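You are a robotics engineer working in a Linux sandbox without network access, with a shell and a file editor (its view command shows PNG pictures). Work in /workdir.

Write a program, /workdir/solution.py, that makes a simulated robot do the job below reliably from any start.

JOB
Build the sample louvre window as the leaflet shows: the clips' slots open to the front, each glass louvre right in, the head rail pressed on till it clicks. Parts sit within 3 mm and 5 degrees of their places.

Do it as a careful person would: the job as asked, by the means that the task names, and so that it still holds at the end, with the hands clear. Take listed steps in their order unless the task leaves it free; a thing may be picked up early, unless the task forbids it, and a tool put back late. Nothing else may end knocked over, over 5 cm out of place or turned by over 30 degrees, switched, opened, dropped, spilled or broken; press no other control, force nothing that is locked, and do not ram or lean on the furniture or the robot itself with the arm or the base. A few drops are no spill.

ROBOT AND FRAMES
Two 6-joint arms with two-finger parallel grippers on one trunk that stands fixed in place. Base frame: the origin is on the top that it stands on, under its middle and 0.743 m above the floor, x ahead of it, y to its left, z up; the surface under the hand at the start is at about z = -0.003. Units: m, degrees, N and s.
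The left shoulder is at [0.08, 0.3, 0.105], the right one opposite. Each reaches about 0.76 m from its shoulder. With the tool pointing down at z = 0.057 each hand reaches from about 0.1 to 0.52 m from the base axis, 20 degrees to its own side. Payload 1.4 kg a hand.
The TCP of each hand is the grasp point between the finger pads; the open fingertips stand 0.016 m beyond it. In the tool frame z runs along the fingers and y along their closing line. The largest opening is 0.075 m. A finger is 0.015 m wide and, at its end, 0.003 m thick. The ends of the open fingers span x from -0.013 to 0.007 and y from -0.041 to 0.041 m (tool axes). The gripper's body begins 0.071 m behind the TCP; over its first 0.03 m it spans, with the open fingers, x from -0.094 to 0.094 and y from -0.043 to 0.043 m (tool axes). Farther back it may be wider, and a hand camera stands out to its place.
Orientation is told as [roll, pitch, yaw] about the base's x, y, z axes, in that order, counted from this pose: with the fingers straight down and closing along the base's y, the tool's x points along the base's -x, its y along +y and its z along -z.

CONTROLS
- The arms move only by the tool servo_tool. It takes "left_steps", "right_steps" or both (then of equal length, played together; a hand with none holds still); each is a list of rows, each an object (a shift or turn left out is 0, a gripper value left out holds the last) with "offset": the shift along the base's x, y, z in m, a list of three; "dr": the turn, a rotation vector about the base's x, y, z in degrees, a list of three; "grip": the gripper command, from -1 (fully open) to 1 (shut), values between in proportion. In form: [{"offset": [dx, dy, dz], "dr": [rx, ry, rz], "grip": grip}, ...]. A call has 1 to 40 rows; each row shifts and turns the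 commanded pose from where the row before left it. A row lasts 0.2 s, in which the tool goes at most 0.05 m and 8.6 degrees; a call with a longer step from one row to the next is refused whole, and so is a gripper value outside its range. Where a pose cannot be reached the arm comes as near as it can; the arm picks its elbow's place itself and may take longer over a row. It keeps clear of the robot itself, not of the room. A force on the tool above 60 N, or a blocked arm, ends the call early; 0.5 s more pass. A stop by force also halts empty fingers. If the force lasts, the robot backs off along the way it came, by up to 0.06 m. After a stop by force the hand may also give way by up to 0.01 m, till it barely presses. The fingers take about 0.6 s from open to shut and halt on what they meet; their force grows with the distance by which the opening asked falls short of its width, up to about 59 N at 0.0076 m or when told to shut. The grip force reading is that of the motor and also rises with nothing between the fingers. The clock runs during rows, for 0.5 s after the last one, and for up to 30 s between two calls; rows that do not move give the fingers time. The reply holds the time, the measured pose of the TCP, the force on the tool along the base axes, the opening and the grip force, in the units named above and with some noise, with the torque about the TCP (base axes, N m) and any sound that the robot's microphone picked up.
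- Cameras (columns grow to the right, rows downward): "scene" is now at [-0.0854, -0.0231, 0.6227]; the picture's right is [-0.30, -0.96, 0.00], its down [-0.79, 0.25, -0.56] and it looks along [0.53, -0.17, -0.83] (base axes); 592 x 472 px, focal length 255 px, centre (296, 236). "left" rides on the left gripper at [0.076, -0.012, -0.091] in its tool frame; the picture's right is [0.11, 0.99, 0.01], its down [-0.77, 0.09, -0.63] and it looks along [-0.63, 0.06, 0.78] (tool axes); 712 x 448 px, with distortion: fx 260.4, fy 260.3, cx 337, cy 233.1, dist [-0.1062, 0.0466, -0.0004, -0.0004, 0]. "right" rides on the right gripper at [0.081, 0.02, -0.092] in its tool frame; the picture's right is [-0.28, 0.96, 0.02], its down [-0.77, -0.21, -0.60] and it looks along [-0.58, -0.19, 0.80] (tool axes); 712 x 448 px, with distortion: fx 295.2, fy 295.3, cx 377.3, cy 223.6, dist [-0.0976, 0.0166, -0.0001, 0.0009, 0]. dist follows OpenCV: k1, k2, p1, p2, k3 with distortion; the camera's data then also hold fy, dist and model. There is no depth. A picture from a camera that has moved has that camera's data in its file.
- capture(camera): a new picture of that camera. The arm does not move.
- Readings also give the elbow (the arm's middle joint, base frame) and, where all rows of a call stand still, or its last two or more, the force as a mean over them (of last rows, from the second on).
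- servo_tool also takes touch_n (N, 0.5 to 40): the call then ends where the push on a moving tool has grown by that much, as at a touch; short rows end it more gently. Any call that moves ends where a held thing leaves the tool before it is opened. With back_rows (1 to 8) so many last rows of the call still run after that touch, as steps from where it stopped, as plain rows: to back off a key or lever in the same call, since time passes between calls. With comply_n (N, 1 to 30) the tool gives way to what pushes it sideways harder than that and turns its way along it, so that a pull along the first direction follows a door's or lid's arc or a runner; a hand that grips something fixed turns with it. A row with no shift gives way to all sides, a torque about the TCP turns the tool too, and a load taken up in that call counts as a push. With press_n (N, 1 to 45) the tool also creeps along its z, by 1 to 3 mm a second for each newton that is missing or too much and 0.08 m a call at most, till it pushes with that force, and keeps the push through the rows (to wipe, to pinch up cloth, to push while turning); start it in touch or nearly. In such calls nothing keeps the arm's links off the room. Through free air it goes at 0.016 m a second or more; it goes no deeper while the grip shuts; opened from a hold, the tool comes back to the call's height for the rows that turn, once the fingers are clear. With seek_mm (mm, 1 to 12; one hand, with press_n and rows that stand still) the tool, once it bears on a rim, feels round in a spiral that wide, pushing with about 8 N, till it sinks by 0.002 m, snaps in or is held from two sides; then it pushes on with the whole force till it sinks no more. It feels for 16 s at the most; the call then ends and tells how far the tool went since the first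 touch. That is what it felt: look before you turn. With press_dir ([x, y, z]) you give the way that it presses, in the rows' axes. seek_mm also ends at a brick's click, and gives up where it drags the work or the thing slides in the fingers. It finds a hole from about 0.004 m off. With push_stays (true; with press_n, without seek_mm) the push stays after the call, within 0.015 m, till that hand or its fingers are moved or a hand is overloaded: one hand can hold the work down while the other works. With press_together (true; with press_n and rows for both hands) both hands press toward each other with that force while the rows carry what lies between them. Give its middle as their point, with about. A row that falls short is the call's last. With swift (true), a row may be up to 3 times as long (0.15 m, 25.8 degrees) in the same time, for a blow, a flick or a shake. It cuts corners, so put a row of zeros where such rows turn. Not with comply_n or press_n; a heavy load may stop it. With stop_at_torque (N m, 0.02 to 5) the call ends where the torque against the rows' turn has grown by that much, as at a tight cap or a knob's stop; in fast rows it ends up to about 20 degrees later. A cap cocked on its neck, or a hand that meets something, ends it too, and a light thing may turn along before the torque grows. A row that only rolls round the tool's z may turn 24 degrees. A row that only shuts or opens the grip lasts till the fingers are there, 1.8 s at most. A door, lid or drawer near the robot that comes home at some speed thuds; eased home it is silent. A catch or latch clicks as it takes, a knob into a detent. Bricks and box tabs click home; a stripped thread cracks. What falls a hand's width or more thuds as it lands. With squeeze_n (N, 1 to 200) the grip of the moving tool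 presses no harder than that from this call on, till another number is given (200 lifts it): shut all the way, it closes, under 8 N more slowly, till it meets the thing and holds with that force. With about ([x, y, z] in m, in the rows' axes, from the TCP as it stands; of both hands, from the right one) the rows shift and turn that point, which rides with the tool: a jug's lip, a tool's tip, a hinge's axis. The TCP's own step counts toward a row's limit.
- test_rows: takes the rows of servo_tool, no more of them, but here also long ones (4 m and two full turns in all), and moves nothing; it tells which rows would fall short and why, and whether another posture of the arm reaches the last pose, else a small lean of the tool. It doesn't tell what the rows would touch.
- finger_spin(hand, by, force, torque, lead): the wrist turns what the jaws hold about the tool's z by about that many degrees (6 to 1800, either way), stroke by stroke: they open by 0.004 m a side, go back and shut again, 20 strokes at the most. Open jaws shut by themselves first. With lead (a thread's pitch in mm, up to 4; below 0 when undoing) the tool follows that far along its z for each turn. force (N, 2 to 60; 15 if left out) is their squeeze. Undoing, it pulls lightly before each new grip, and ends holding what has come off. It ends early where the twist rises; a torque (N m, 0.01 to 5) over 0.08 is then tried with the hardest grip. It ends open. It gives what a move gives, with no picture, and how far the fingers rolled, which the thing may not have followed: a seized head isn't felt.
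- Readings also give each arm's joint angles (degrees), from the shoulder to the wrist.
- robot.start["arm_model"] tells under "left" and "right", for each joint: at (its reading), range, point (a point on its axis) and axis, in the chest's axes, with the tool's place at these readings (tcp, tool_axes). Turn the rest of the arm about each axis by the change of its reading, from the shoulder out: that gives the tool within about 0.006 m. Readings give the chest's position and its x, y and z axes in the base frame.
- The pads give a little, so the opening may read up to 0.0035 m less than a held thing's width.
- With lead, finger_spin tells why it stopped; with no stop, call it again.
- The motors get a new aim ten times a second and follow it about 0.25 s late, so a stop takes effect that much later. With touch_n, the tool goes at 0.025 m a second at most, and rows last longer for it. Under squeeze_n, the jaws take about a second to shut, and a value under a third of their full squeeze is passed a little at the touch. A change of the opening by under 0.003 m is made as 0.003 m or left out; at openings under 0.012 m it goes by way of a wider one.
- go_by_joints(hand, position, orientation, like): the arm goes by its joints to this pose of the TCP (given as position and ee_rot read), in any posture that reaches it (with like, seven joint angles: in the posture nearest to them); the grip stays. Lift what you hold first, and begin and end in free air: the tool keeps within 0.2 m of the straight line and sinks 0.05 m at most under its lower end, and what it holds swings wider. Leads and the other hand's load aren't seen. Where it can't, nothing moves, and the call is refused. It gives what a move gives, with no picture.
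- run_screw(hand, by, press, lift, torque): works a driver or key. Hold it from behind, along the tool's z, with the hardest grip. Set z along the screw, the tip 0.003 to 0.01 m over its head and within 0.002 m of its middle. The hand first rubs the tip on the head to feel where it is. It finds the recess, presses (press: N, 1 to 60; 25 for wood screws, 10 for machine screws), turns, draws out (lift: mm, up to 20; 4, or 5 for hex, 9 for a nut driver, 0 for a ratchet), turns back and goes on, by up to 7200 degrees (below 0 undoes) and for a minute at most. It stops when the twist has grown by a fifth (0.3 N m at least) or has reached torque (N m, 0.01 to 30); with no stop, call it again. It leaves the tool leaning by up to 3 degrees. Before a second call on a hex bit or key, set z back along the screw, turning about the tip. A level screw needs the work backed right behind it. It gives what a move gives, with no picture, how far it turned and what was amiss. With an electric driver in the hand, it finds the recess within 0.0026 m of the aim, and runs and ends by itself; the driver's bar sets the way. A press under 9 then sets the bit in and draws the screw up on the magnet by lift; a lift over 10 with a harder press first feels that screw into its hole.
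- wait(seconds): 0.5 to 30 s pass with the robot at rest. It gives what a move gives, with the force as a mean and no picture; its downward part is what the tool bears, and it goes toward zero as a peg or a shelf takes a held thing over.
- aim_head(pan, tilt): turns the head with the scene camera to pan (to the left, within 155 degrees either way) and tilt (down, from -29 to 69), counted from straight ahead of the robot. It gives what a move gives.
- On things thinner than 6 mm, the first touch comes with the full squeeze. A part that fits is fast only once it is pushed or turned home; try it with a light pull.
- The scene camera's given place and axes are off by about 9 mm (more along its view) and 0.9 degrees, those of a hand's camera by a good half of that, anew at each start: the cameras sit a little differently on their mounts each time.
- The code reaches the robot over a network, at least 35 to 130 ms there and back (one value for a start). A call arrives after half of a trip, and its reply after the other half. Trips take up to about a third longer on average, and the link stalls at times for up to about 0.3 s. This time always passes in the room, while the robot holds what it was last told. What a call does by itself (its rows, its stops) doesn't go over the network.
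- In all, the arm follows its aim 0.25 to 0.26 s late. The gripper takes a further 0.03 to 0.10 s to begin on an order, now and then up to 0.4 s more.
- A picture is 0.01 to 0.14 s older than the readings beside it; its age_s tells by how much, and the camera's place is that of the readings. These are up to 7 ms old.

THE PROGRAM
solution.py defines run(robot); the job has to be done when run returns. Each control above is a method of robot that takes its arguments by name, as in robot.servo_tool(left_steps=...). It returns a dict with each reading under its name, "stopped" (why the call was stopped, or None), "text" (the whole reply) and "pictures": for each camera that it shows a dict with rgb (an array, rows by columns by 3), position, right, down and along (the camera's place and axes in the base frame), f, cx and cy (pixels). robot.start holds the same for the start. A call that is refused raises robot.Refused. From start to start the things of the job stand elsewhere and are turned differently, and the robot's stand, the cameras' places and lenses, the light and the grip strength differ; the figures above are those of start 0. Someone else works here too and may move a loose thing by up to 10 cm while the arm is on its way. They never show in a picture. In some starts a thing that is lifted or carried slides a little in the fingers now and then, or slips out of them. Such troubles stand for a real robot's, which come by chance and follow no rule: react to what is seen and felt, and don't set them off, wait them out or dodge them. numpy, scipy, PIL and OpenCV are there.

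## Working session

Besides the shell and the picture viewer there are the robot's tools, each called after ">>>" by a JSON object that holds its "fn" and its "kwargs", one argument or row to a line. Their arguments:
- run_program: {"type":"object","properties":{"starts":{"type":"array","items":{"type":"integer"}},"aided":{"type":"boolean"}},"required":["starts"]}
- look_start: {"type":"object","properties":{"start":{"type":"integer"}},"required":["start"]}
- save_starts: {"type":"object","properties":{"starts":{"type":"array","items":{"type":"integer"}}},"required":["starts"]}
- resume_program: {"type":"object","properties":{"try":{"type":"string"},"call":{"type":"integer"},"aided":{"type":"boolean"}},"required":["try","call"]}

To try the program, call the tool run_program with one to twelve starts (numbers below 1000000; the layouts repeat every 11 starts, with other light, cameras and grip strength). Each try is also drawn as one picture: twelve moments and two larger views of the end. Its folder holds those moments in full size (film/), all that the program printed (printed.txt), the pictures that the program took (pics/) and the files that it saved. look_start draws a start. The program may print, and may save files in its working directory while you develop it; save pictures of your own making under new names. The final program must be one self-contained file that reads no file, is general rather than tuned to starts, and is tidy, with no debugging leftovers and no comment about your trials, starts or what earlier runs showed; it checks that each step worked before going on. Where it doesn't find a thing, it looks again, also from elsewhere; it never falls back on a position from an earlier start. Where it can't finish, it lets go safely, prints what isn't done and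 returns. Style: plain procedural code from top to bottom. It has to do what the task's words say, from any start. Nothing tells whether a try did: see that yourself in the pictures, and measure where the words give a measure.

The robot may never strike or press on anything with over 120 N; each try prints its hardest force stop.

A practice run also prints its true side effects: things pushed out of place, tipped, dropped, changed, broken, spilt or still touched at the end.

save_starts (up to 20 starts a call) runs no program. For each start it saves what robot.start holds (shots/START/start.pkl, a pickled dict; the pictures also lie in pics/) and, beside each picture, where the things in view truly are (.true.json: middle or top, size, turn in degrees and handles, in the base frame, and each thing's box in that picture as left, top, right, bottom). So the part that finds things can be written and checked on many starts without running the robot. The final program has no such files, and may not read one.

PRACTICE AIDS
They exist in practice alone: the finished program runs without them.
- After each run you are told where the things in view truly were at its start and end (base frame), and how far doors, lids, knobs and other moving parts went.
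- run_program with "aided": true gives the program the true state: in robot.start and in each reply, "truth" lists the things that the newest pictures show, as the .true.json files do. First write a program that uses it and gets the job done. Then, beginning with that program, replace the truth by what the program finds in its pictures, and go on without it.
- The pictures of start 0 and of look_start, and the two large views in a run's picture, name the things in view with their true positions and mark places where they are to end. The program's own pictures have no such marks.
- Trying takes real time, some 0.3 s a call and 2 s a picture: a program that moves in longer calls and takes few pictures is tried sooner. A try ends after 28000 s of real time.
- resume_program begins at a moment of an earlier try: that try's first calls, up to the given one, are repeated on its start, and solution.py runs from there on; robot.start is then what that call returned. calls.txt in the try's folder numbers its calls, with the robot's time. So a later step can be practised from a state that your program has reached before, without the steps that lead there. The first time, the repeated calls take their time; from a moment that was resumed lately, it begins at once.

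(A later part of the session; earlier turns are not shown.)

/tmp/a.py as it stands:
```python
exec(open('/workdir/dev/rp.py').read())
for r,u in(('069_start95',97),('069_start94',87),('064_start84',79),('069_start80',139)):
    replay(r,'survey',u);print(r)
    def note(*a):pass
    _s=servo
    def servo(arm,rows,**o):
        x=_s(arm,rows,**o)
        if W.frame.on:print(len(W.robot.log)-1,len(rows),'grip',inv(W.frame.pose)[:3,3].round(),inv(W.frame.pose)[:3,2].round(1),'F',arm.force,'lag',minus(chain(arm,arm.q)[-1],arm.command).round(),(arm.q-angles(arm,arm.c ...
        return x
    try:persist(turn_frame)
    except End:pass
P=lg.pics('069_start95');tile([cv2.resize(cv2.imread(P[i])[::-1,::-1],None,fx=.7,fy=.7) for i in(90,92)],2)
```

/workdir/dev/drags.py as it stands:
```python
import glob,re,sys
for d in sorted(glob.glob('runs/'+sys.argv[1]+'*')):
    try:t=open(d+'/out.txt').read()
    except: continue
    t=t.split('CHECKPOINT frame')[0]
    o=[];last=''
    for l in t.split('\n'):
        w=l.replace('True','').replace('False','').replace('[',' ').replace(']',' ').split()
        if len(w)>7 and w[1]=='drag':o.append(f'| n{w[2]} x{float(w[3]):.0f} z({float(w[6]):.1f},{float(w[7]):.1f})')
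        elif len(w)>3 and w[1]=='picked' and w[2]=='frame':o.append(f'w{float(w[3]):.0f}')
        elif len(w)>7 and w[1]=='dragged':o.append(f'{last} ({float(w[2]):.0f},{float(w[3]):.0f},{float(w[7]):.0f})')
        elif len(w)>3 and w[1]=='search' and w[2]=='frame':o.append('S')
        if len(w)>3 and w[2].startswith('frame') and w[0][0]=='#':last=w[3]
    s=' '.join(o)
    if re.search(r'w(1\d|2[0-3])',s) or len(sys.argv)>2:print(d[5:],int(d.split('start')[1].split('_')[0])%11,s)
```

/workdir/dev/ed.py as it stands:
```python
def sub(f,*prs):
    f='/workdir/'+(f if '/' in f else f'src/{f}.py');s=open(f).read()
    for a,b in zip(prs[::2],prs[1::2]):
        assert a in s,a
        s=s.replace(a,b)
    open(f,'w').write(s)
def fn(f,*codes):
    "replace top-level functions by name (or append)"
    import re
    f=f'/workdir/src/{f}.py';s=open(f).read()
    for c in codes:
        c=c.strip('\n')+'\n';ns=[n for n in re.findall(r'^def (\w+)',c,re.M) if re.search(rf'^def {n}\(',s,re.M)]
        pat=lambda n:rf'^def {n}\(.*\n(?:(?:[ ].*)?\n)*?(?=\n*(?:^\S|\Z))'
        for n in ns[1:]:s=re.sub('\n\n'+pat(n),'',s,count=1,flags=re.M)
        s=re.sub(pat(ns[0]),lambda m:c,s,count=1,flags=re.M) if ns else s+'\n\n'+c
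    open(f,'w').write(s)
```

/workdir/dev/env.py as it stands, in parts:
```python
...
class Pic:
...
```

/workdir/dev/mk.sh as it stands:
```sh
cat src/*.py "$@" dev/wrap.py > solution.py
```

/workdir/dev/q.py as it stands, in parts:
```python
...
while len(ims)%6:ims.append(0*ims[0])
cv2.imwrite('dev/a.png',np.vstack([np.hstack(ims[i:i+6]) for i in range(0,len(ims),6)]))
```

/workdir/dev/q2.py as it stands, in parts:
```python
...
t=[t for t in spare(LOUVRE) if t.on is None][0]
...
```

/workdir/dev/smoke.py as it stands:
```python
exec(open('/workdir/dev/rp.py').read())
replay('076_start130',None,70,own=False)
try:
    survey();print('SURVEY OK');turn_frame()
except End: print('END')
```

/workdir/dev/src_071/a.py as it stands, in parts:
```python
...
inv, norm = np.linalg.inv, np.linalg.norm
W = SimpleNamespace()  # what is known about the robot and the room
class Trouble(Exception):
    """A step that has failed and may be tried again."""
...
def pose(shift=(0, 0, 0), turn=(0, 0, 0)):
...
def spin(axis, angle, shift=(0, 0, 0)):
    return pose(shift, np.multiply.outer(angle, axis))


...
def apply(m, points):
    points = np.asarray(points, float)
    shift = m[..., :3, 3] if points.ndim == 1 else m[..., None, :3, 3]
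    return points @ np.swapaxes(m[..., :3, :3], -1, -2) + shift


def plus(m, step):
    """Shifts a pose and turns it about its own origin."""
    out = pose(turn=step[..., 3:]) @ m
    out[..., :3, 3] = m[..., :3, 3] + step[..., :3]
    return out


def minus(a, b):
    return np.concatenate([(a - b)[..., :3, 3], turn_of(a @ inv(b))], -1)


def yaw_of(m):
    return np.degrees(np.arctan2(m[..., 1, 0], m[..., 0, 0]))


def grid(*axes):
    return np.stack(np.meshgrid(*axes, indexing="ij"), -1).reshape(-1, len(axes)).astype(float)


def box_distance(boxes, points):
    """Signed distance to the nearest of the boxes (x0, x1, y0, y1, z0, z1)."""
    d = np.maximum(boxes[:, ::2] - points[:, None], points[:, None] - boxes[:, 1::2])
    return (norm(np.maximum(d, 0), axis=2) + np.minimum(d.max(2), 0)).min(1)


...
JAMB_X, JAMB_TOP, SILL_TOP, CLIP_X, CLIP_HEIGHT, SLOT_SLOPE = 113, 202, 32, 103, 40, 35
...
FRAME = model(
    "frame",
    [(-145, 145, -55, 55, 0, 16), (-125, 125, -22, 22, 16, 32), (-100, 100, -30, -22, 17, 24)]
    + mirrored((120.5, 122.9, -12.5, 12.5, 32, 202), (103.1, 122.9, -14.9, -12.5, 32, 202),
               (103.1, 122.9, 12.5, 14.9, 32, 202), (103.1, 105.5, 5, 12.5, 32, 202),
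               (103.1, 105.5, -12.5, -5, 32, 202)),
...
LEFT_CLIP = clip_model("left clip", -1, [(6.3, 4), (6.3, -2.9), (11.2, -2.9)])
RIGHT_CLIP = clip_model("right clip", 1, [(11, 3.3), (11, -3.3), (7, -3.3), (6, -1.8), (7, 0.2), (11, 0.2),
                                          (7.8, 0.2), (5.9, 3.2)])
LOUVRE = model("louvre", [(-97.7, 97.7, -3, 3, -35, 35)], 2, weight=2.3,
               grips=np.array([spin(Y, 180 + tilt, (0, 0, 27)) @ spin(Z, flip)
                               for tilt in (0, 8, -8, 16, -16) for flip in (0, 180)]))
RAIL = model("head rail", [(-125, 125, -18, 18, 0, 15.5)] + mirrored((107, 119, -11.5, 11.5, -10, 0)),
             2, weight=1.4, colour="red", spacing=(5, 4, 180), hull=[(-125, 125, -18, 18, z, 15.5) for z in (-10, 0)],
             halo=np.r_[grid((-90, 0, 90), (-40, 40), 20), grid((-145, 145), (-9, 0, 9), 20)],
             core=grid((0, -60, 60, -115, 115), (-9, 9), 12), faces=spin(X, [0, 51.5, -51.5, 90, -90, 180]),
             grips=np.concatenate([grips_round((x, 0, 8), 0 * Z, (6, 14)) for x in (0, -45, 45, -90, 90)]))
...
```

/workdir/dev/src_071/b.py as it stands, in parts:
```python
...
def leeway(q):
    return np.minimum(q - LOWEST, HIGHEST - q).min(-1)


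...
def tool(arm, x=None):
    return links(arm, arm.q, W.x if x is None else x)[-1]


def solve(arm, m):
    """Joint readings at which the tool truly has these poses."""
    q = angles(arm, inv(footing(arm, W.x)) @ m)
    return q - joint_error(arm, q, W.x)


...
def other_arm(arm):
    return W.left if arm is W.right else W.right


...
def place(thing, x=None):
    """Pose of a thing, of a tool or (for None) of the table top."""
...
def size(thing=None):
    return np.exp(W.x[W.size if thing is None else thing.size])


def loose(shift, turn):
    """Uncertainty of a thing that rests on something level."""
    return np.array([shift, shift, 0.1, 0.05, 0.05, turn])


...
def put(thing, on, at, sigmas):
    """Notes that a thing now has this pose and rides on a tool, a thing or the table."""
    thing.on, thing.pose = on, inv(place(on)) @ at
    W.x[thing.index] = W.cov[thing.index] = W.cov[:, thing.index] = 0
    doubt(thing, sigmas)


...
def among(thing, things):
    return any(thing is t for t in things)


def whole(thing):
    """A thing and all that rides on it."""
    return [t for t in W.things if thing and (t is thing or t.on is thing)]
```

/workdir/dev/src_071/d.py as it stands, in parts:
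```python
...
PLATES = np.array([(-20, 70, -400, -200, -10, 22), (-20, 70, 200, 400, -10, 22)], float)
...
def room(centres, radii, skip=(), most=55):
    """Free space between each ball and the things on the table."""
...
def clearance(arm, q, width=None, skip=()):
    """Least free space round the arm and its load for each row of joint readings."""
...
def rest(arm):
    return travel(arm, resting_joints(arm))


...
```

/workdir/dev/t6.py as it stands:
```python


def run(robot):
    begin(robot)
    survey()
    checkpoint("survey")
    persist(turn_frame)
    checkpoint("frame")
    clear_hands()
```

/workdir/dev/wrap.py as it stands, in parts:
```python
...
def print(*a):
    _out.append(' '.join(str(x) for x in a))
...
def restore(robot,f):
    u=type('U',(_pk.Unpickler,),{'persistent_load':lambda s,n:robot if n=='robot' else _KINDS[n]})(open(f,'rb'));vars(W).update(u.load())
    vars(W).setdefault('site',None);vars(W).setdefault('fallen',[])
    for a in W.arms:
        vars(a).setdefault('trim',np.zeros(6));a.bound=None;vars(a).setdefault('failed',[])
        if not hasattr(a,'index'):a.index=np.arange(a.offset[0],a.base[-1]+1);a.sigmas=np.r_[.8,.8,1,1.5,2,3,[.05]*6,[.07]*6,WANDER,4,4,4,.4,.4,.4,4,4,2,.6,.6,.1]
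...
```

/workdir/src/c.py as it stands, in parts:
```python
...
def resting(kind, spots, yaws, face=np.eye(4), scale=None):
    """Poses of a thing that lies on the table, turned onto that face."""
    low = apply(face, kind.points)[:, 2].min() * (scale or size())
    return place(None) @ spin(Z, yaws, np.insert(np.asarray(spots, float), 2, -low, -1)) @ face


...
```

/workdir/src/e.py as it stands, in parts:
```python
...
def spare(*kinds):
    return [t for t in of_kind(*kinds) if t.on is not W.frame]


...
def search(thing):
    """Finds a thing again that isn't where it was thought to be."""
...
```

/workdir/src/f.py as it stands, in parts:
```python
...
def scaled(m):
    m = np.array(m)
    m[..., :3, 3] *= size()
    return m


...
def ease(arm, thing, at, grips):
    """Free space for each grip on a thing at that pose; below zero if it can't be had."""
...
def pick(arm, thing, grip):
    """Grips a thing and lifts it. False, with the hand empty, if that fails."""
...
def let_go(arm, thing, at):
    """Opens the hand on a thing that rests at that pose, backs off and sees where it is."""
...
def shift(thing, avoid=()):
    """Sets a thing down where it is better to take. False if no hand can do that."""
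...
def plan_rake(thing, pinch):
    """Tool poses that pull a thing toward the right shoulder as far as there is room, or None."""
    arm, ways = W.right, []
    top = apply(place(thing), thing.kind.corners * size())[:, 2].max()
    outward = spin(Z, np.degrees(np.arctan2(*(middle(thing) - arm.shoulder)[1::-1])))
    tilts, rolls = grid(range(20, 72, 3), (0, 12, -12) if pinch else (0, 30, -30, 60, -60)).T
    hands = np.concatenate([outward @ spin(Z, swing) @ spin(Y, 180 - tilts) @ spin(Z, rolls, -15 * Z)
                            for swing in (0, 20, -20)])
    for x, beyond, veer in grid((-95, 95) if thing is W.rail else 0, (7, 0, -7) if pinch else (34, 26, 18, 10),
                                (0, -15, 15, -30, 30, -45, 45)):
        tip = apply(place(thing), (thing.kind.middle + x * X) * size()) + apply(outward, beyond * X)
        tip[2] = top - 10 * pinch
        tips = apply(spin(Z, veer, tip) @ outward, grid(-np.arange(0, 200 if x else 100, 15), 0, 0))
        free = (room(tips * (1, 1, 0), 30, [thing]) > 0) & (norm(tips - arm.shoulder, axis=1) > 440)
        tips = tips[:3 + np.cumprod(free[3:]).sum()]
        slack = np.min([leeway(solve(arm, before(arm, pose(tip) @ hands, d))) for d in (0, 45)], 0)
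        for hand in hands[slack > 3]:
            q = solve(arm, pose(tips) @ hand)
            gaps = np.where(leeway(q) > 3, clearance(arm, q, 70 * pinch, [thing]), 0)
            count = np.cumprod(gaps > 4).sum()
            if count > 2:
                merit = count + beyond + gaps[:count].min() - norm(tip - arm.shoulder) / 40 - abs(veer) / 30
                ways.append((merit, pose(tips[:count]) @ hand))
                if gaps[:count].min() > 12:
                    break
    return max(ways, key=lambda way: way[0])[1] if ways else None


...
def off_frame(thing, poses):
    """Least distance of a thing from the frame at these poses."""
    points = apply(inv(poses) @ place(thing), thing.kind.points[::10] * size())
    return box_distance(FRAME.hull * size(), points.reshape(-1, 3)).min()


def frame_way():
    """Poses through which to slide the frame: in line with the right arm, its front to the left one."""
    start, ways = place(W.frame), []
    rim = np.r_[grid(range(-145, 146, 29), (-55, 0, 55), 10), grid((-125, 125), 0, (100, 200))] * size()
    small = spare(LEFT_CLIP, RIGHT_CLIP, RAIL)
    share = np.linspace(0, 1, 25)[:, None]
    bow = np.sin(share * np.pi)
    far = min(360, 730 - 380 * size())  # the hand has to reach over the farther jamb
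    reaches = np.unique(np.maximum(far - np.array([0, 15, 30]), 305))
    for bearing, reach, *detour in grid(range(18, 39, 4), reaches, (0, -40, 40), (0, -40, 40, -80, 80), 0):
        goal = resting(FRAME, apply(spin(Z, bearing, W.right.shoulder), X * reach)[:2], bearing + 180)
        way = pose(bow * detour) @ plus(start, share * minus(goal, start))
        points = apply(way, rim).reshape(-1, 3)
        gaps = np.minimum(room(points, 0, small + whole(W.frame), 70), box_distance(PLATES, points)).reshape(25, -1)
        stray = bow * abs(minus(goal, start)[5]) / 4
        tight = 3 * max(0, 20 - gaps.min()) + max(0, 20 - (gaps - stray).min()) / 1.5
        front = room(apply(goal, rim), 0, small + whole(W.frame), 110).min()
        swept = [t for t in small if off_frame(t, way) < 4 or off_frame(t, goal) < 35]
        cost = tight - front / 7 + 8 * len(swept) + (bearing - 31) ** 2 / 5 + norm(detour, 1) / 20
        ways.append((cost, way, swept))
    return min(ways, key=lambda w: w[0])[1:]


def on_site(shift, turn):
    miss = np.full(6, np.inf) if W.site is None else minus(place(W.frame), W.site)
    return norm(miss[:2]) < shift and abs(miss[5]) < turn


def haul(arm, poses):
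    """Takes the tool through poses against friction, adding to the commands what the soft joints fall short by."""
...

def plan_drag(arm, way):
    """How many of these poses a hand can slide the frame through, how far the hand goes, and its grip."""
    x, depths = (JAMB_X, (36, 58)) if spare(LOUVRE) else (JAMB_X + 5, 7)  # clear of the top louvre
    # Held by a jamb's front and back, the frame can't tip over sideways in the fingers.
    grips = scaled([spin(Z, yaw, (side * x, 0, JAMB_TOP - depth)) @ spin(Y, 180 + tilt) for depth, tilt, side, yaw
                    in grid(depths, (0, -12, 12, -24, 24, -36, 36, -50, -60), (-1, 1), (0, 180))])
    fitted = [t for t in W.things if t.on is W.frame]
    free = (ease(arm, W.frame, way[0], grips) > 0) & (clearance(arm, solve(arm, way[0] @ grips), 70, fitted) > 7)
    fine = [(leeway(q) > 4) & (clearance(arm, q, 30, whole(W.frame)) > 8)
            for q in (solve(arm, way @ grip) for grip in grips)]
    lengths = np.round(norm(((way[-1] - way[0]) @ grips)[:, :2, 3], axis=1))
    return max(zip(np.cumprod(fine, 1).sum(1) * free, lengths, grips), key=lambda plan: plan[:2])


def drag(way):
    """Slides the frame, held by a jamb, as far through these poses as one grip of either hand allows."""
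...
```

View /workdir/runs/078_start135/film.png

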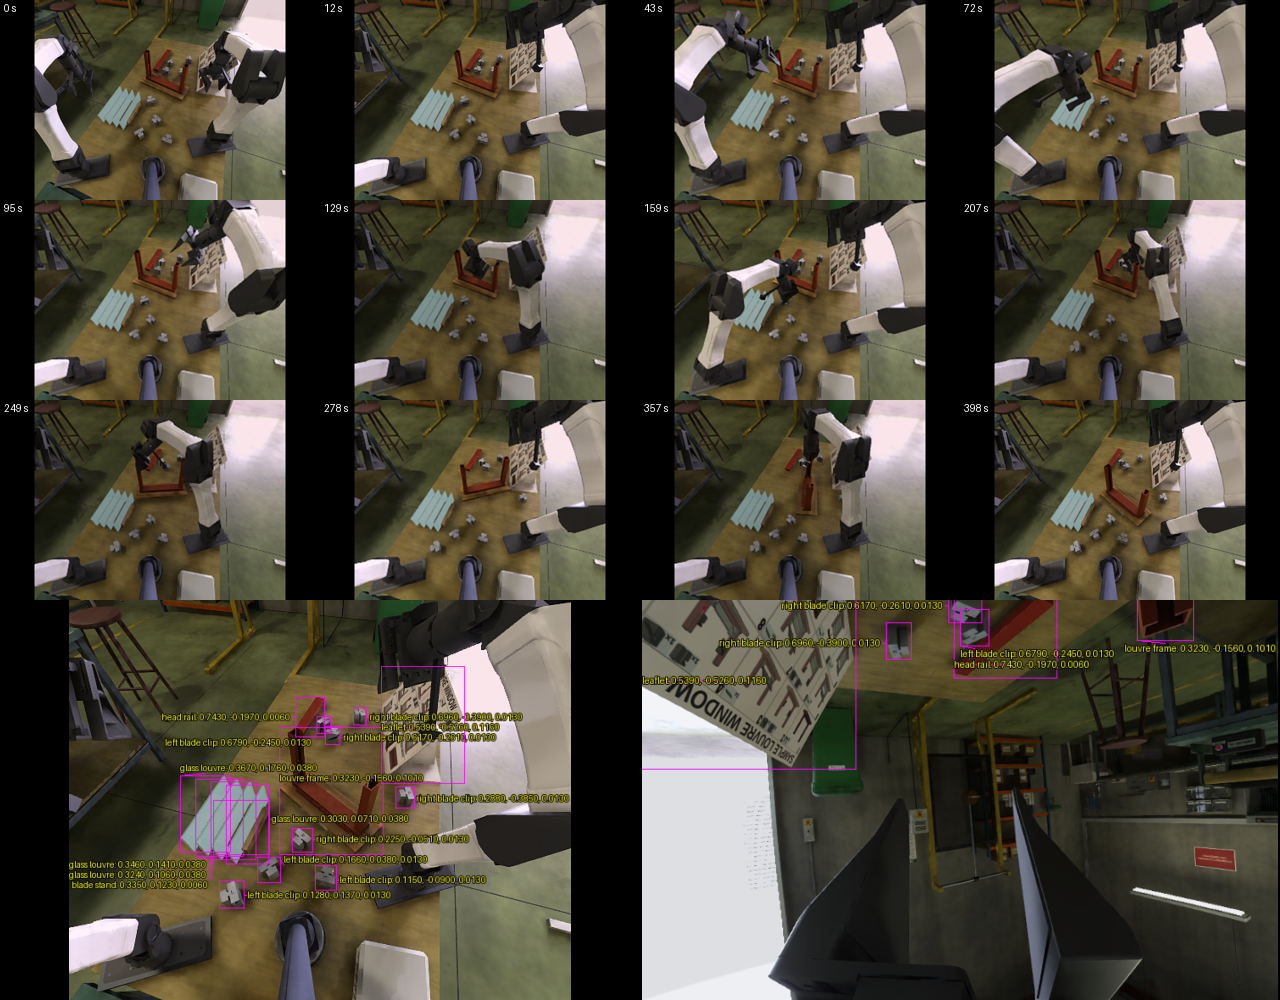

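```bash
cd /workdir && sed -n '1,200p' src/a.py | grep -n -i -B1 -A12 "^FRAME\|^JAMB" | head -60; grep -n -A12 "^LINK_BALLS" src/b.py; grep -n "^LOWEST\|^HIGHEST\|^FINGER_BALLS" src/b.py
```

```text
146-
147:JAMB_X, JAMB_TOP, SILL_TOP, CLIP_X, CLIP_HEIGHT, SLOT_SLOPE = 113, 202, 32, 103, 40, 35
148-
149-# The frame's front, marked by the nose of the sill, is its -y.
150:FRAME = model(
151-    "frame",
152-    [(-145, 145, -55, 55, 0, 16), (-125, 125, -22, 22, 16, 32), (-100, 100, -30, -22, 17, 24)]
153-    + mirrored((120.5, 122.9, -12.5, 12.5, 32, 202), (103.1, 122.9, -14.9, -12.5, 32, 202),
154-               (103.1, 122.9, 12.5, 14.9, 32, 202), (103.1, 105.5, 5, 12.5, 32, 202),
155-               (103.1, 105.5, -12.5, -5, 32, 202)),
156-    3, hull=[(-145, 145, -55, 55, 0, 16), (-125, 125, -30, 22, 16, 32)]
157-    + mirrored((103, 123, -15, 15, 32, 202)), colour="red", spacing=(6, 4, 360), faces=spin(X, [0]),
158-    halo=grid((-150, 150), (-45, 45), (50, 120, 190)),
159-    core=np.r_[grid((-113, 113), 0, (130, 70, 100, 160, 190)), grid((0, -70, 70), (-19, 19), 28)])
160-CLIP = clip_model("clip", 0, None)
161-LEFT_CLIP = clip_model("left clip", -1, [(6.3, 4), (6.3, -2.9), (11.2, -2.9)])
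162-RIGHT_CLIP = clip_model("right clip", 1, [(11, 3.3), (11, -3.3), (7, -3.3), (6, -1.8), (7, 0.2), (11, 0.2),
11:LINK_BALLS = [np.array(balls, float) for balls in (
12-    [(0, 0, -60, 45), (20, 0, 0, 48)],
13-    [(0, 0, z, 38) for z in (45, 90, 135, 180)] + [(0, 0, 220, 45), (0, -20, 264, 44), (0, 20, 264, 44)],
14-    [(10, 0, 55, 50), (55, 0, 60, 42), (245, 0, 60, 42)] + [(x, 0, 60, 32) for x in (100, 135, 170, 205)],
15-    [(35, 0, -5, 32), (70, 0, -30, 32), (72, 0, -74, 38)],
16-    [(-44, 0, z, 30) for z in (-95, -125, -155, -180)] + [(x, 0, -120, 9) for x in (0, 20, 40, 60)]
17-    + [(x, y, -73, 14) for x in (-85, -58, -30, -2) for y in (-38, -13, 13, 38)])]
18-FINGER_BALLS = np.array([
19-    (5, 14, 2), (-4, 14, 2), (4, 7, 3.5), (-6, 7, 3.5), (4, 0, 5), (-8, 0, 5), (4, -8, 7), (-17, -8, 7),
20-    (3, -18, 9), (-14, -18, 9), (-31, -18, 9), (2, -31, 12), (-22, -31, 12), (-47, -31, 12),
21-    (1, -50, 16), (-24, -50, 16), (-48, -50, 16), (-72, -52, 16)], float)
22-
23-
5:LOWEST = np.array([-148, -88, 26, -88, 2, -118.0])
6:HIGHEST = np.array([148, 118, 175, 88, 178, 118.0])
18:FINGER_BALLS = np.array([
```

```bash
cd /workdir && python - <<'E'
import cv2,numpy as np
fs=['07_207s','08_249s','09_278s','10_357s','01_12s','11_398s']
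ims=[cv2.imread(f'runs/078_start135/film/{f}.png') for f in fs]
print(ims[0].shape)
h,w=ims[0].shape[:2]
c=[cv2.resize(i[int(.18*h):int(.62*h),int(.3*w):int(.88*w)],None,fx=1.6*592/w,fy=1.6*592/w) for i in ims]
for i,f in zip(c,fs):cv2.putText(i,f,(5,20),0,.7,(255,255,255),2)
cv2.imwrite('dev/a.png',np.vstack([np.hstack([c[4],c[2]]),np.hstack([c[3],c[5]])]))
E
```

```text
(400, 640, 3)
```

View /workdir/dev/a.png

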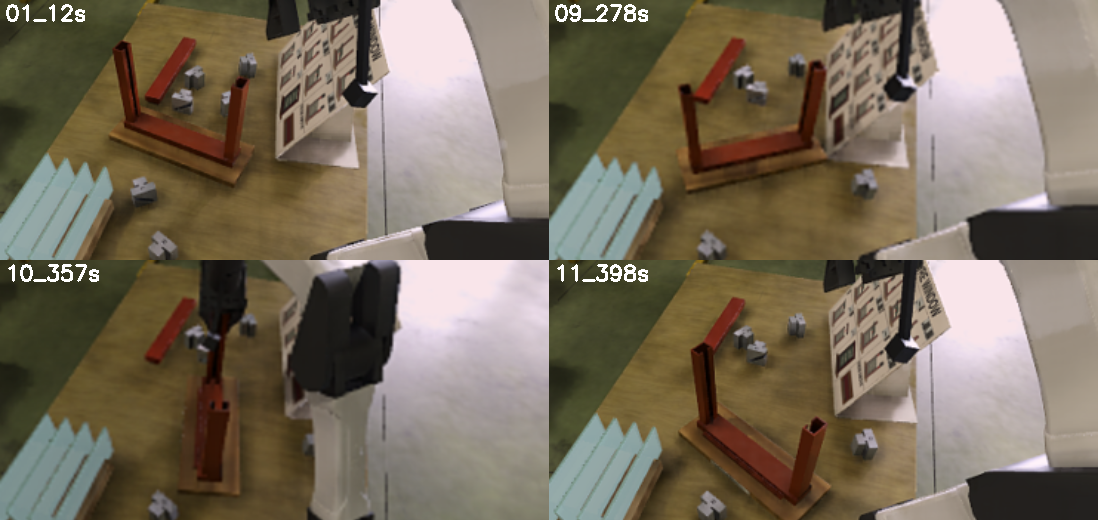

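```bash
cd /workdir && cp -r src dev/src_078 && grep -n -A9 "^def spin\|^def pose\|^def plus\|^def minus\|^def grid" src/a.py | grep -v '^\S*-$' | head -60
```

```text
33:def pose(shift=(0, 0, 0), turn=(0, 0, 0)):
34-    shift, turn = np.broadcast_arrays(shift, turn)
35-    m = np.zeros(shift.shape[:-1] + (4, 4))
36-    m[..., :3, :3] = Rotation.from_rotvec(np.radians(turn)).as_matrix()
37-    m[..., :3, 3] = shift
38-    m[..., 3, 3] = 1
39-    return m
42:def spin(axis, angle, shift=(0, 0, 0)):
43-    return pose(shift, np.multiply.outer(angle, axis))
46-def turn_of(m):
47-    return Rotation.from_matrix(m[..., :3, :3].copy()).as_rotvec(degrees=True)
50-def apply(m, points):
51-    points = np.asarray(points, float)
56:def plus(m, step):
57-    """Shifts a pose and turns it about its own origin."""
58-    out = pose(turn=step[..., 3:]) @ m
59-    out[..., :3, 3] = m[..., :3, 3] + step[..., :3]
60-    return out
63:def minus(a, b):
64-    return np.concatenate([(a - b)[..., :3, 3], turn_of(a @ inv(b))], -1)
67-def yaw_of(m):
68-    return np.degrees(np.arctan2(m[..., 1, 0], m[..., 0, 0]))
71:def grid(*axes):
72-    return np.stack(np.meshgrid(*axes, indexing="ij"), -1).reshape(-1, len(axes)).astype(float)
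75-def box_distance(boxes, points):
76-    """Signed distance to the nearest of the boxes (x0, x1, y0, y1, z0, z1)."""
77-    d = np.maximum(boxes[:, ::2] - points[:, None], points[:, None] - boxes[:, 1::2])
78-    return (norm(np.maximum(d, 0), axis=2) + np.minimum(d.max(2), 0)).min(1)
```

```bash
cd /workdir && python - <<'E'
import sys,re;sys.path.insert(0,'dev')
from ed import *
s=open('src/f.py').read()
a=s.index('def frame_way');b=s.index('def on_site');c=s.index('def plan_drag')
s=s[:a]+'''def in_the_way(way):
    """The loose parts that the frame would touch on this way, or stand too near at its end."""
    return [t for t in spare(LEFT_CLIP, RIGHT_CLIP, RAIL) if off_frame(t, way) < 4 or off_frame(t, way[-1]) < 35]


def frame_room(poses):
    """Free space between the frame at each of these poses and the things that are to stay where they are."""
    rim = np.r_[grid(range(-145, 146, 29), (-55, 0, 55), 10), grid((-125, 125), 0, (100, 200))] * size()
    points, skip = apply(poses, rim).reshape(-1, 3), spare(LEFT_CLIP, RIGHT_CLIP, RAIL) + whole(W.frame)
    return np.minimum(room(points, 0, skip, 110), box_distance(PLATES, points)).reshape(len(poses), -1).min(1)


def frame_sites():
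    """The best places to build, with their costs: in line with the right arm, the front to the left one."""
    far = min(360, 730 - 380 * size())  # the hand has to reach over the farther jamb
    bearing, reach = grid(range(18, 39, 4), np.unique(np.maximum(far - np.array([0, 15, 30]), 305))).T
    spots = (spin(Z, bearing, W.right.shoulder) @ pose(np.outer(reach, X)))[:, :2, 3]
    sites = resting(FRAME, spots, bearing + 180)
    gaps = frame_room(sites)
    costs = 3 * np.maximum(20 - gaps, 0) - gaps / 7 + (bearing - 31) ** 2 / 5
    best = np.argsort(costs + [8 * len(in_the_way(site[None])) for site in sites])[:4]
    return zip(sites[best], costs[best])


def walk(site, sides, pull):
    """The frame's poses as it is led to a site by these jambs, and how far its free end has to slide sideways."""
    start, share = place(W.frame), np.linspace(0, 1, len(sides) + 1)[:, None]
    way = plus(start, share * minus(site, start) * (0, 0, 0, 1, 1, 1))
    axes = way[1:, :3, :3]
    steps = np.diff(way[:, :3, 0], axis=0) * sides[:, None] * 85 * size()  # a jamb swings round the other end
    steps += np.diff(np.sin(share * np.pi), axis=0) * pull * axes[..., 0]
    gives = (axes * (1, 0.1, 1)) @ inv(axes)  # the remainder is made up lengthwise, as far as can be
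    more = gives @ np.linalg.solve(gives.sum(0), minus(site, start)[:3] - steps.sum(0))
    way[1:, :3, 3] += np.cumsum(steps + more, 0)
    return way, abs((more * axes[..., 1]).sum(1)).sum()


def jamb_grips(side):
    """Grips on a jamb's front and back, in which the frame can't tip over sideways."""
    x, depths = (JAMB_X, (36, 58)) if spare(LOUVRE) else (JAMB_X + 5, 7)  # clear of the top louvre
    depth, tilt, yaw = grid(depths, (0, -12, 12, -24, 24, -36, 36, -50, -60), (0, 180)).T
    return scaled(spin(Z, yaw, side * x * X + np.outer(JAMB_TOP - depth, Z)) @ spin(Y, 180 + tilt))


def out_of_reach(side, way):
    """At how many of these poses of the frame the best grip on that jamb is out of reach."""
    poses = (way[:, None] @ jamb_grips(side)).reshape(-1, 4, 4)
    return min((leeway(solve(arm, poses)) < 7).reshape(len(way), -1).sum(0).min() for arm in W.arms)


def frame_walks():
    """Ways for the frame, the best first, each with the jamb to begin with and the poses to lead that through."""
    walks, switches = [], [(24, 24), *itertools.combinations((2, 4, 7, 10, 13, 17, 24), 2)]
    for (site, cost), side, (i, j), pull in itertools.product(frame_sites(), (-1, 1), switches, (0, -35, 35)):
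        way, slide = walk(site, np.repeat((side, -side, side), (i, j - i, 24 - j)), pull)
        legs = [leg for leg in ((side, way[:i + 1]), (-side, way[i:j + 1]), (side, way[j:])) if len(leg[1]) > 1]
        gaps = frame_room(way)
        cost += 3 * max(0, min(15, gaps[0]) - gaps.min()) + 2 * np.maximum(30 + slide / 4 - gaps, 0).mean()
        cost += slide / 5 + 8 * len(in_the_way(way)) + sum(5 + 15 * out_of_reach(*leg) for leg in legs)
        walks.append((cost + abs(pull) / 20, way, *legs[0]))
    return [plan[1:] for plan in sorted(walks, key=lambda plan: plan[0])]


def plan_drag():
    """The frame's best way that a hand can begin: with that hand, its grip and the poses that it gets through."""
    fitted = [t for t in W.things if t.on is W.frame]
    for way, side, leg in frame_walks():
        plans, grips = [], jamb_grips(side)
        for arm in (W.right, W.left):
            free = (ease(arm, W.frame, leg[0], grips) > 0) & (clearance(arm, solve(arm, leg[0] @ grips), 70, fitted) > 7)
            for grip in grips[free]:
                q = solve(arm, leg @ grip)
                count = np.cumprod((leeway(q) > 4) & (clearance(arm, q, 30, whole(W.frame)) > 8)).sum()
                plans += [(way, arm, grip, leg[:count])] * (count > 2)
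        if plans:
            return max(plans, key=lambda plan: len(plan[3]))
    return None


'''+s[b:c]+'''def drag(arm, grip, way):
    """Slides the frame, held by a jamb, through these poses."""
    frame = W.frame
    note("drag", len(way), grip[:3, 3], grip[:3, 2], arm.name)  # dev
    rest(other_arm(arm))
    if pick(arm, frame, grip):
        haul(arm, pose(3 * Z) @ way[1:] @ inv(way[0]) @ tool(arm))  # eased up, it slides more lightly
        let_go(arm, frame, resting(FRAME, place(frame)[:2, 3], yaw_of(place(frame))))
        search(frame)  # it may have twisted in the fingers, which one jamb alone doesn't show
        note("dragged", minus(place(frame), way[-1]))  # dev
    rest(W.left)


def turn_frame():
    """Clears the way and walks the frame to where both hands can work on it, unless it is there."""
    if on_site(20, 10):
        return
    W.left.failed, W.right.failed = [], []
    for _ in range(8):
        for arm in W.arms:
            rest(arm)
        plan = plan_drag()
        if plan is None:
            break
        way, W.site = plan[0], plan[0][-1]
        note("way", way[-1][:2, 3], yaw_of(way[0]), yaw_of(way[-1]), len(in_the_way(way)), frame_room(way).min())  # dev
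        for thing in in_the_way(way):
            if thing is not W.rail:
                shift(thing, way)
        drag(*plan[1:])
        if on_site(15, 7):
            return
    if not on_site(50, 15):
        raise Trouble("the frame can't be turned toward the hands")
    W.site = place(W.frame)
'''
s=s.replace('''plans += [(way, arm, grip, leg[:count])] * (count > 2)''','''if count > 2:
                    plans.append((way, arm, grip, leg[:count]))''')
open('src/f.py','w').write(s)
E
cat > dev/x2.py <<'E'
exec(open('/workdir/dev/rp.py').read())
import time
rs=np.random.default_rng(int(sys.argv[1]))
def trail(leg,grip,k,P):
    g=grip[:3,3]*(1,0,0);out=[leg[0]]
    for a,b in zip(leg,leg[1:]):
        d=apply(b,g)-apply(a,g);m=out[-1]
        nat=np.degrees(d@m[:3,1]/(g[0]+np.sign(g[0])*P));t=k*nat+(1-k)*minus(b,a)[5]
        out.append(pose(d)@m@spin(Z,t,g)@pose(-g))
    return np.array(out)
for n in eval(sys.argv[2]):
  for k in range(int(sys.argv[3])):
    restore(Pic(),f'runs/071_start{n}/ck_survey.pkl');t0=time.time()
    if k:
        p0=W.frame.pose.copy()
        while 1:
            W.frame.pose=pose((*rs.uniform(-70,70,2),0))@p0@spin(Z,rs.uniform(-15,15))
            if room(apply(place(W.frame),FRAME.points[::5]*size()),0,[W.frame]).min()>3:break
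    o=[f'{n%11} {place(W.frame)[:2,3].round()} {round(yaw_of(place(W.frame)))} g{frame_room(place(W.frame)[None])[0]:.0f}:']
    for _ in range(8):
        plan=plan_drag()
        if not plan:break
        way,arm,grip,leg=plan;W.site=way[-1];swept=in_the_way(way)
        W.things=[u for u in W.things if not among(u,swept) or u is W.rail]
        real=trail(leg,grip,.8,rs.uniform(65,110))
        put(W.frame,None,real[-1],loose(1,1))
        o.append(f"|{''.join(s.kind.name[0] for s in swept)} {arm.name[0].upper()}{len(leg)}{'+-'[int(grip[0,3]<0)]} t{np.degrees(np.arccos(-grip[2,2])):.0f}>{round(yaw_of(place(W.frame)))} g{frame_room(real).min():.0f} e{minus(real[-1],leg[-1])[5]:.0f}")
        if on_site(15,7):break
    print(*o,'OK' if on_site(15,7) else 'FAIL',round(time.time()-t0),flush=True)
E
(python dev/x2.py 0 '(113,108,109)' 5 > /tmp/o1 2>&1 & python dev/x2.py 1 '(102,103,104,105,106,107,110,111,112)' 3 > /tmp/o2 2>&1; wait; cat /tmp/o1 /tmp/o2)
```

```text
3 [ 478. -155.] 48 g54: |lrr R5- t50>74 g51 e-1 | R7+ t50>110 g37 e2 | L14+ t50>170 g23 e6 | R25- t24>-146 g48 e4 OK 24
3 [522. -97.] 51 g110: |lrr R5- t50>77 g98 e-0 | R6+ t60>105 g34 e1 | L14+ t50>161 g32 e-1 | R25- t24>-153 g50 e-3 OK 24
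3 [ 412. -208.] 53 g7: |lr R11+ t24>119 g-2 e1 | R14- t24>168 g32 e-1 | R25+ t12>-149 g34 e1 OK 20
3 [547. -88.] 54 g110: |lrr R3- t36>67 g110 e0 | R8+ t60>106 g25 e-1 | L14+ t50>166 g23 e3 | R25- t24>-147 g48 e3 OK 25
3 [ 476. -101.] 61 g72: |lr R4- t50>80 g56 e1 | R6+ t50>107 g20 e-0 | L14+ t50>166 g27 e4 | R25- t24>-150 g49 e-0 OK 26
9 [ 402. -142.] 71 g28: |ll L18+ t50>171 g28 e-1 | R25- t12>-146 g54 e-0 OK 14
9 [ 457. -180.] 74 g14: |ll R3- t24>86 g14 e0 | L14+ t60>150 g36 e-5 | R25- t24>-153 g48 e-7 OK 20
9 [ 444. -180.] 57 g16: |llr R14+ t24>142 g16 e0 | R11- t24>173 g67 e1 | R25+ t0>-145 g86 e1 OK 19
9 [ 413. -170.] 76 g15: |ll L18+ t50>175 g14 e1 | R25- t24>-150 g72 e-4 OK 14
9 [ 462. -150.] 84 g41: |ll L14+ t60>152 g41 e-2 | R25- t24>-147 g59 e-1 OK 13
10 [ 428. -131.] 63 g40: |l R3- t24>75 g38 e-0 | L18+ t60>162 g26 e-8 | R25- t24>-153 g26 e-3 OK 21
10 [423. -95.] 63 g18: |l R3- t24>75 g10 e0 | L18+ t60>165 g10 e-6 | R25- t24>-149 g30 e1 OK 21
10 [ 461. -102.] 76 g21: |l R8+ t50>117 g13 e3 | L14+ t60>166 g22 e-2 | R25- t24>-153 g22 e-3 OK 21
10 [495. -67.] 52 g80: |l R5- t50>77 g57 e-2 | R7+ t60>108 g28 e-2 | L17+ t60>170 g29 e-3 | R25- t24>-151 g47 e-1 OK 28
10 [ 395. -126.] 61 g27: |l R5- t24>84 g27 e-2 | L18+ t60>-179 g32 e7 | R25- t24>-152 g74 e-2 OK 21
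3 [506. -91.] 48 g96: |lrr R5- t50>76 g86 e1 | R7+ t60>107 g27 e-2 | L14+ t50>169 g26 e6 | R25- t24>-154 g50 e-4 OK 24
3 [ 480. -101.] 58 g76: |lr R4- t36>78 g59 e1 | R7+ t50>111 g15 e-0 | L14+ t60>171 g28 e6 | R25- t24>-151 g50 e-1 OK 26
3 [ 512. -114.] 57 g99: |lrr R4- t50>77 g83 e1 | R6+ t60>105 g31 e1 | L14+ t50>168 g26 e6 | R25- t24>-149 g48 e1 OK 24
4 [ 419. -139.] -149 g68: | R25+ t12>-156 g68 e-2 OK 8
4 [ 386. -104.] -155 g110: |l R25+ t12>-150 g108 e0 OK 8
4 [486. -74.] -142 g110: | R25+ t12>-152 g80 e2 OK 7
5 [ 332. -145.] 165 g110: | R25- t24>-154 g110 e-4 OK 7
5 [285. -79.] 165 g97: |l R25+ t0>-149 g97 e1 OK 7
5 [ 350. -106.] 168 g110: | R25+ t0>-157 g104 e-7 OK 7
6 [ 373. -172.] -161 g110: |r R25- t24>-142 g110 e8 | R25+ t0>-150 g110 e-0 OK 14
6 [ 368. -234.] -156 g66: |r R25- t24>-133 g66 e17 | R25+ t0>-150 g102 e-0 OK 14
6 [ 418. -147.] -152 g110: |r R25- t36>-138 g110 e12 | R25+ t0>-150 g110 e0 OK 14
7 [ 438. -134.] -134 g43: |lr R25+ t12>-155 g43 e-5 OK 7
7 [458. -91.] -120 g96: |lr R25+ t12>-153 g40 e-3 OK 7
7 [497. -88.] -123 g110: |lr R25+ t12>-152 g63 e-2 OK 7
8 [420. -21.] -107 g107: | R25- t50>-151 g91 e3 OK 7
8 [458. -62.] -97 g110: |r R25+ t24>-153 g52 e-3 OK 7
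8 [466. -68.] -111 g110: |r R25+ t12>-150 g82 e0 OK 7
0 [ 321. -164.] -156 g86: | R25- t24>-149 g69 e1 OK 7
0 [ 288. -175.] -168 g82: | R25- t24>-151 g66 e-1 OK 7
0 [ 304. -132.] -151 g46: | R25+ t0>-144 g46 e6 OK 7
1 [ 339. -216.] 141 g28: | R25- t24>-160 g28 e-6 OK 7
1 [ 358. -173.] 136 g62: | R18- t24>-177 g62 e-3 | R25+ t0>-153 g110 e1 OK 14
1 [ 351. -169.] 148 g86: | R25- t24>-158 g86 e-4 OK 7
2 [312. -98.] -129 g81: | R25- t24>-146 g81 e-0 OK 7
2 [ 293. -153.] -138 g90: | R25- t24>-150 g90 e-0 OK 8
2 [ 286. -125.] -127 g82: | R25- t24>-144 g82 e2 OK 7
```

```bash
cd /workdir && python - <<'E'
import sys,re;sys.path.insert(0,'dev')
from ed import *
sub('f','''        for thing in in_the_way(way):
            if thing is not W.rail:
''','''        for thing in in_the_way(way) * 2:
            if thing is not W.rail and among(thing, in_the_way(way)):
''','''            free = (ease(arm, W.frame, leg[0], grips) > 0) & (clearance(arm, solve(arm, leg[0] @ grips), 70, fitted) > 7)
            for grip in grips[free]:
''','''            free = clearance(arm, solve(arm, leg[0] @ grips), 70, fitted) > 7
            for grip in grips[free & (ease(arm, W.frame, leg[0], grips) > 0)]:
''')
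sub('dev/drags.py',"""z({float(w[6]):.1f},{float(w[7]):.1f})')""","""z{float(w[5]):.0f} t{float(w[6]):.1f} {w[-1][0]}')""")
E
python dev/smoke.py 2>&1 | tail -4 | cut -c1-150; sh dev/mk.sh dev/t6.py
```

```text
  File "src/d.py", line 61, in servo
    reply = W.robot.servo_tool(**{arm.name + "_steps": rows}, **options)
  File "<string>", line 11, in f
AssertionError: (42, 'servo_tool', 'servo_tool')
```

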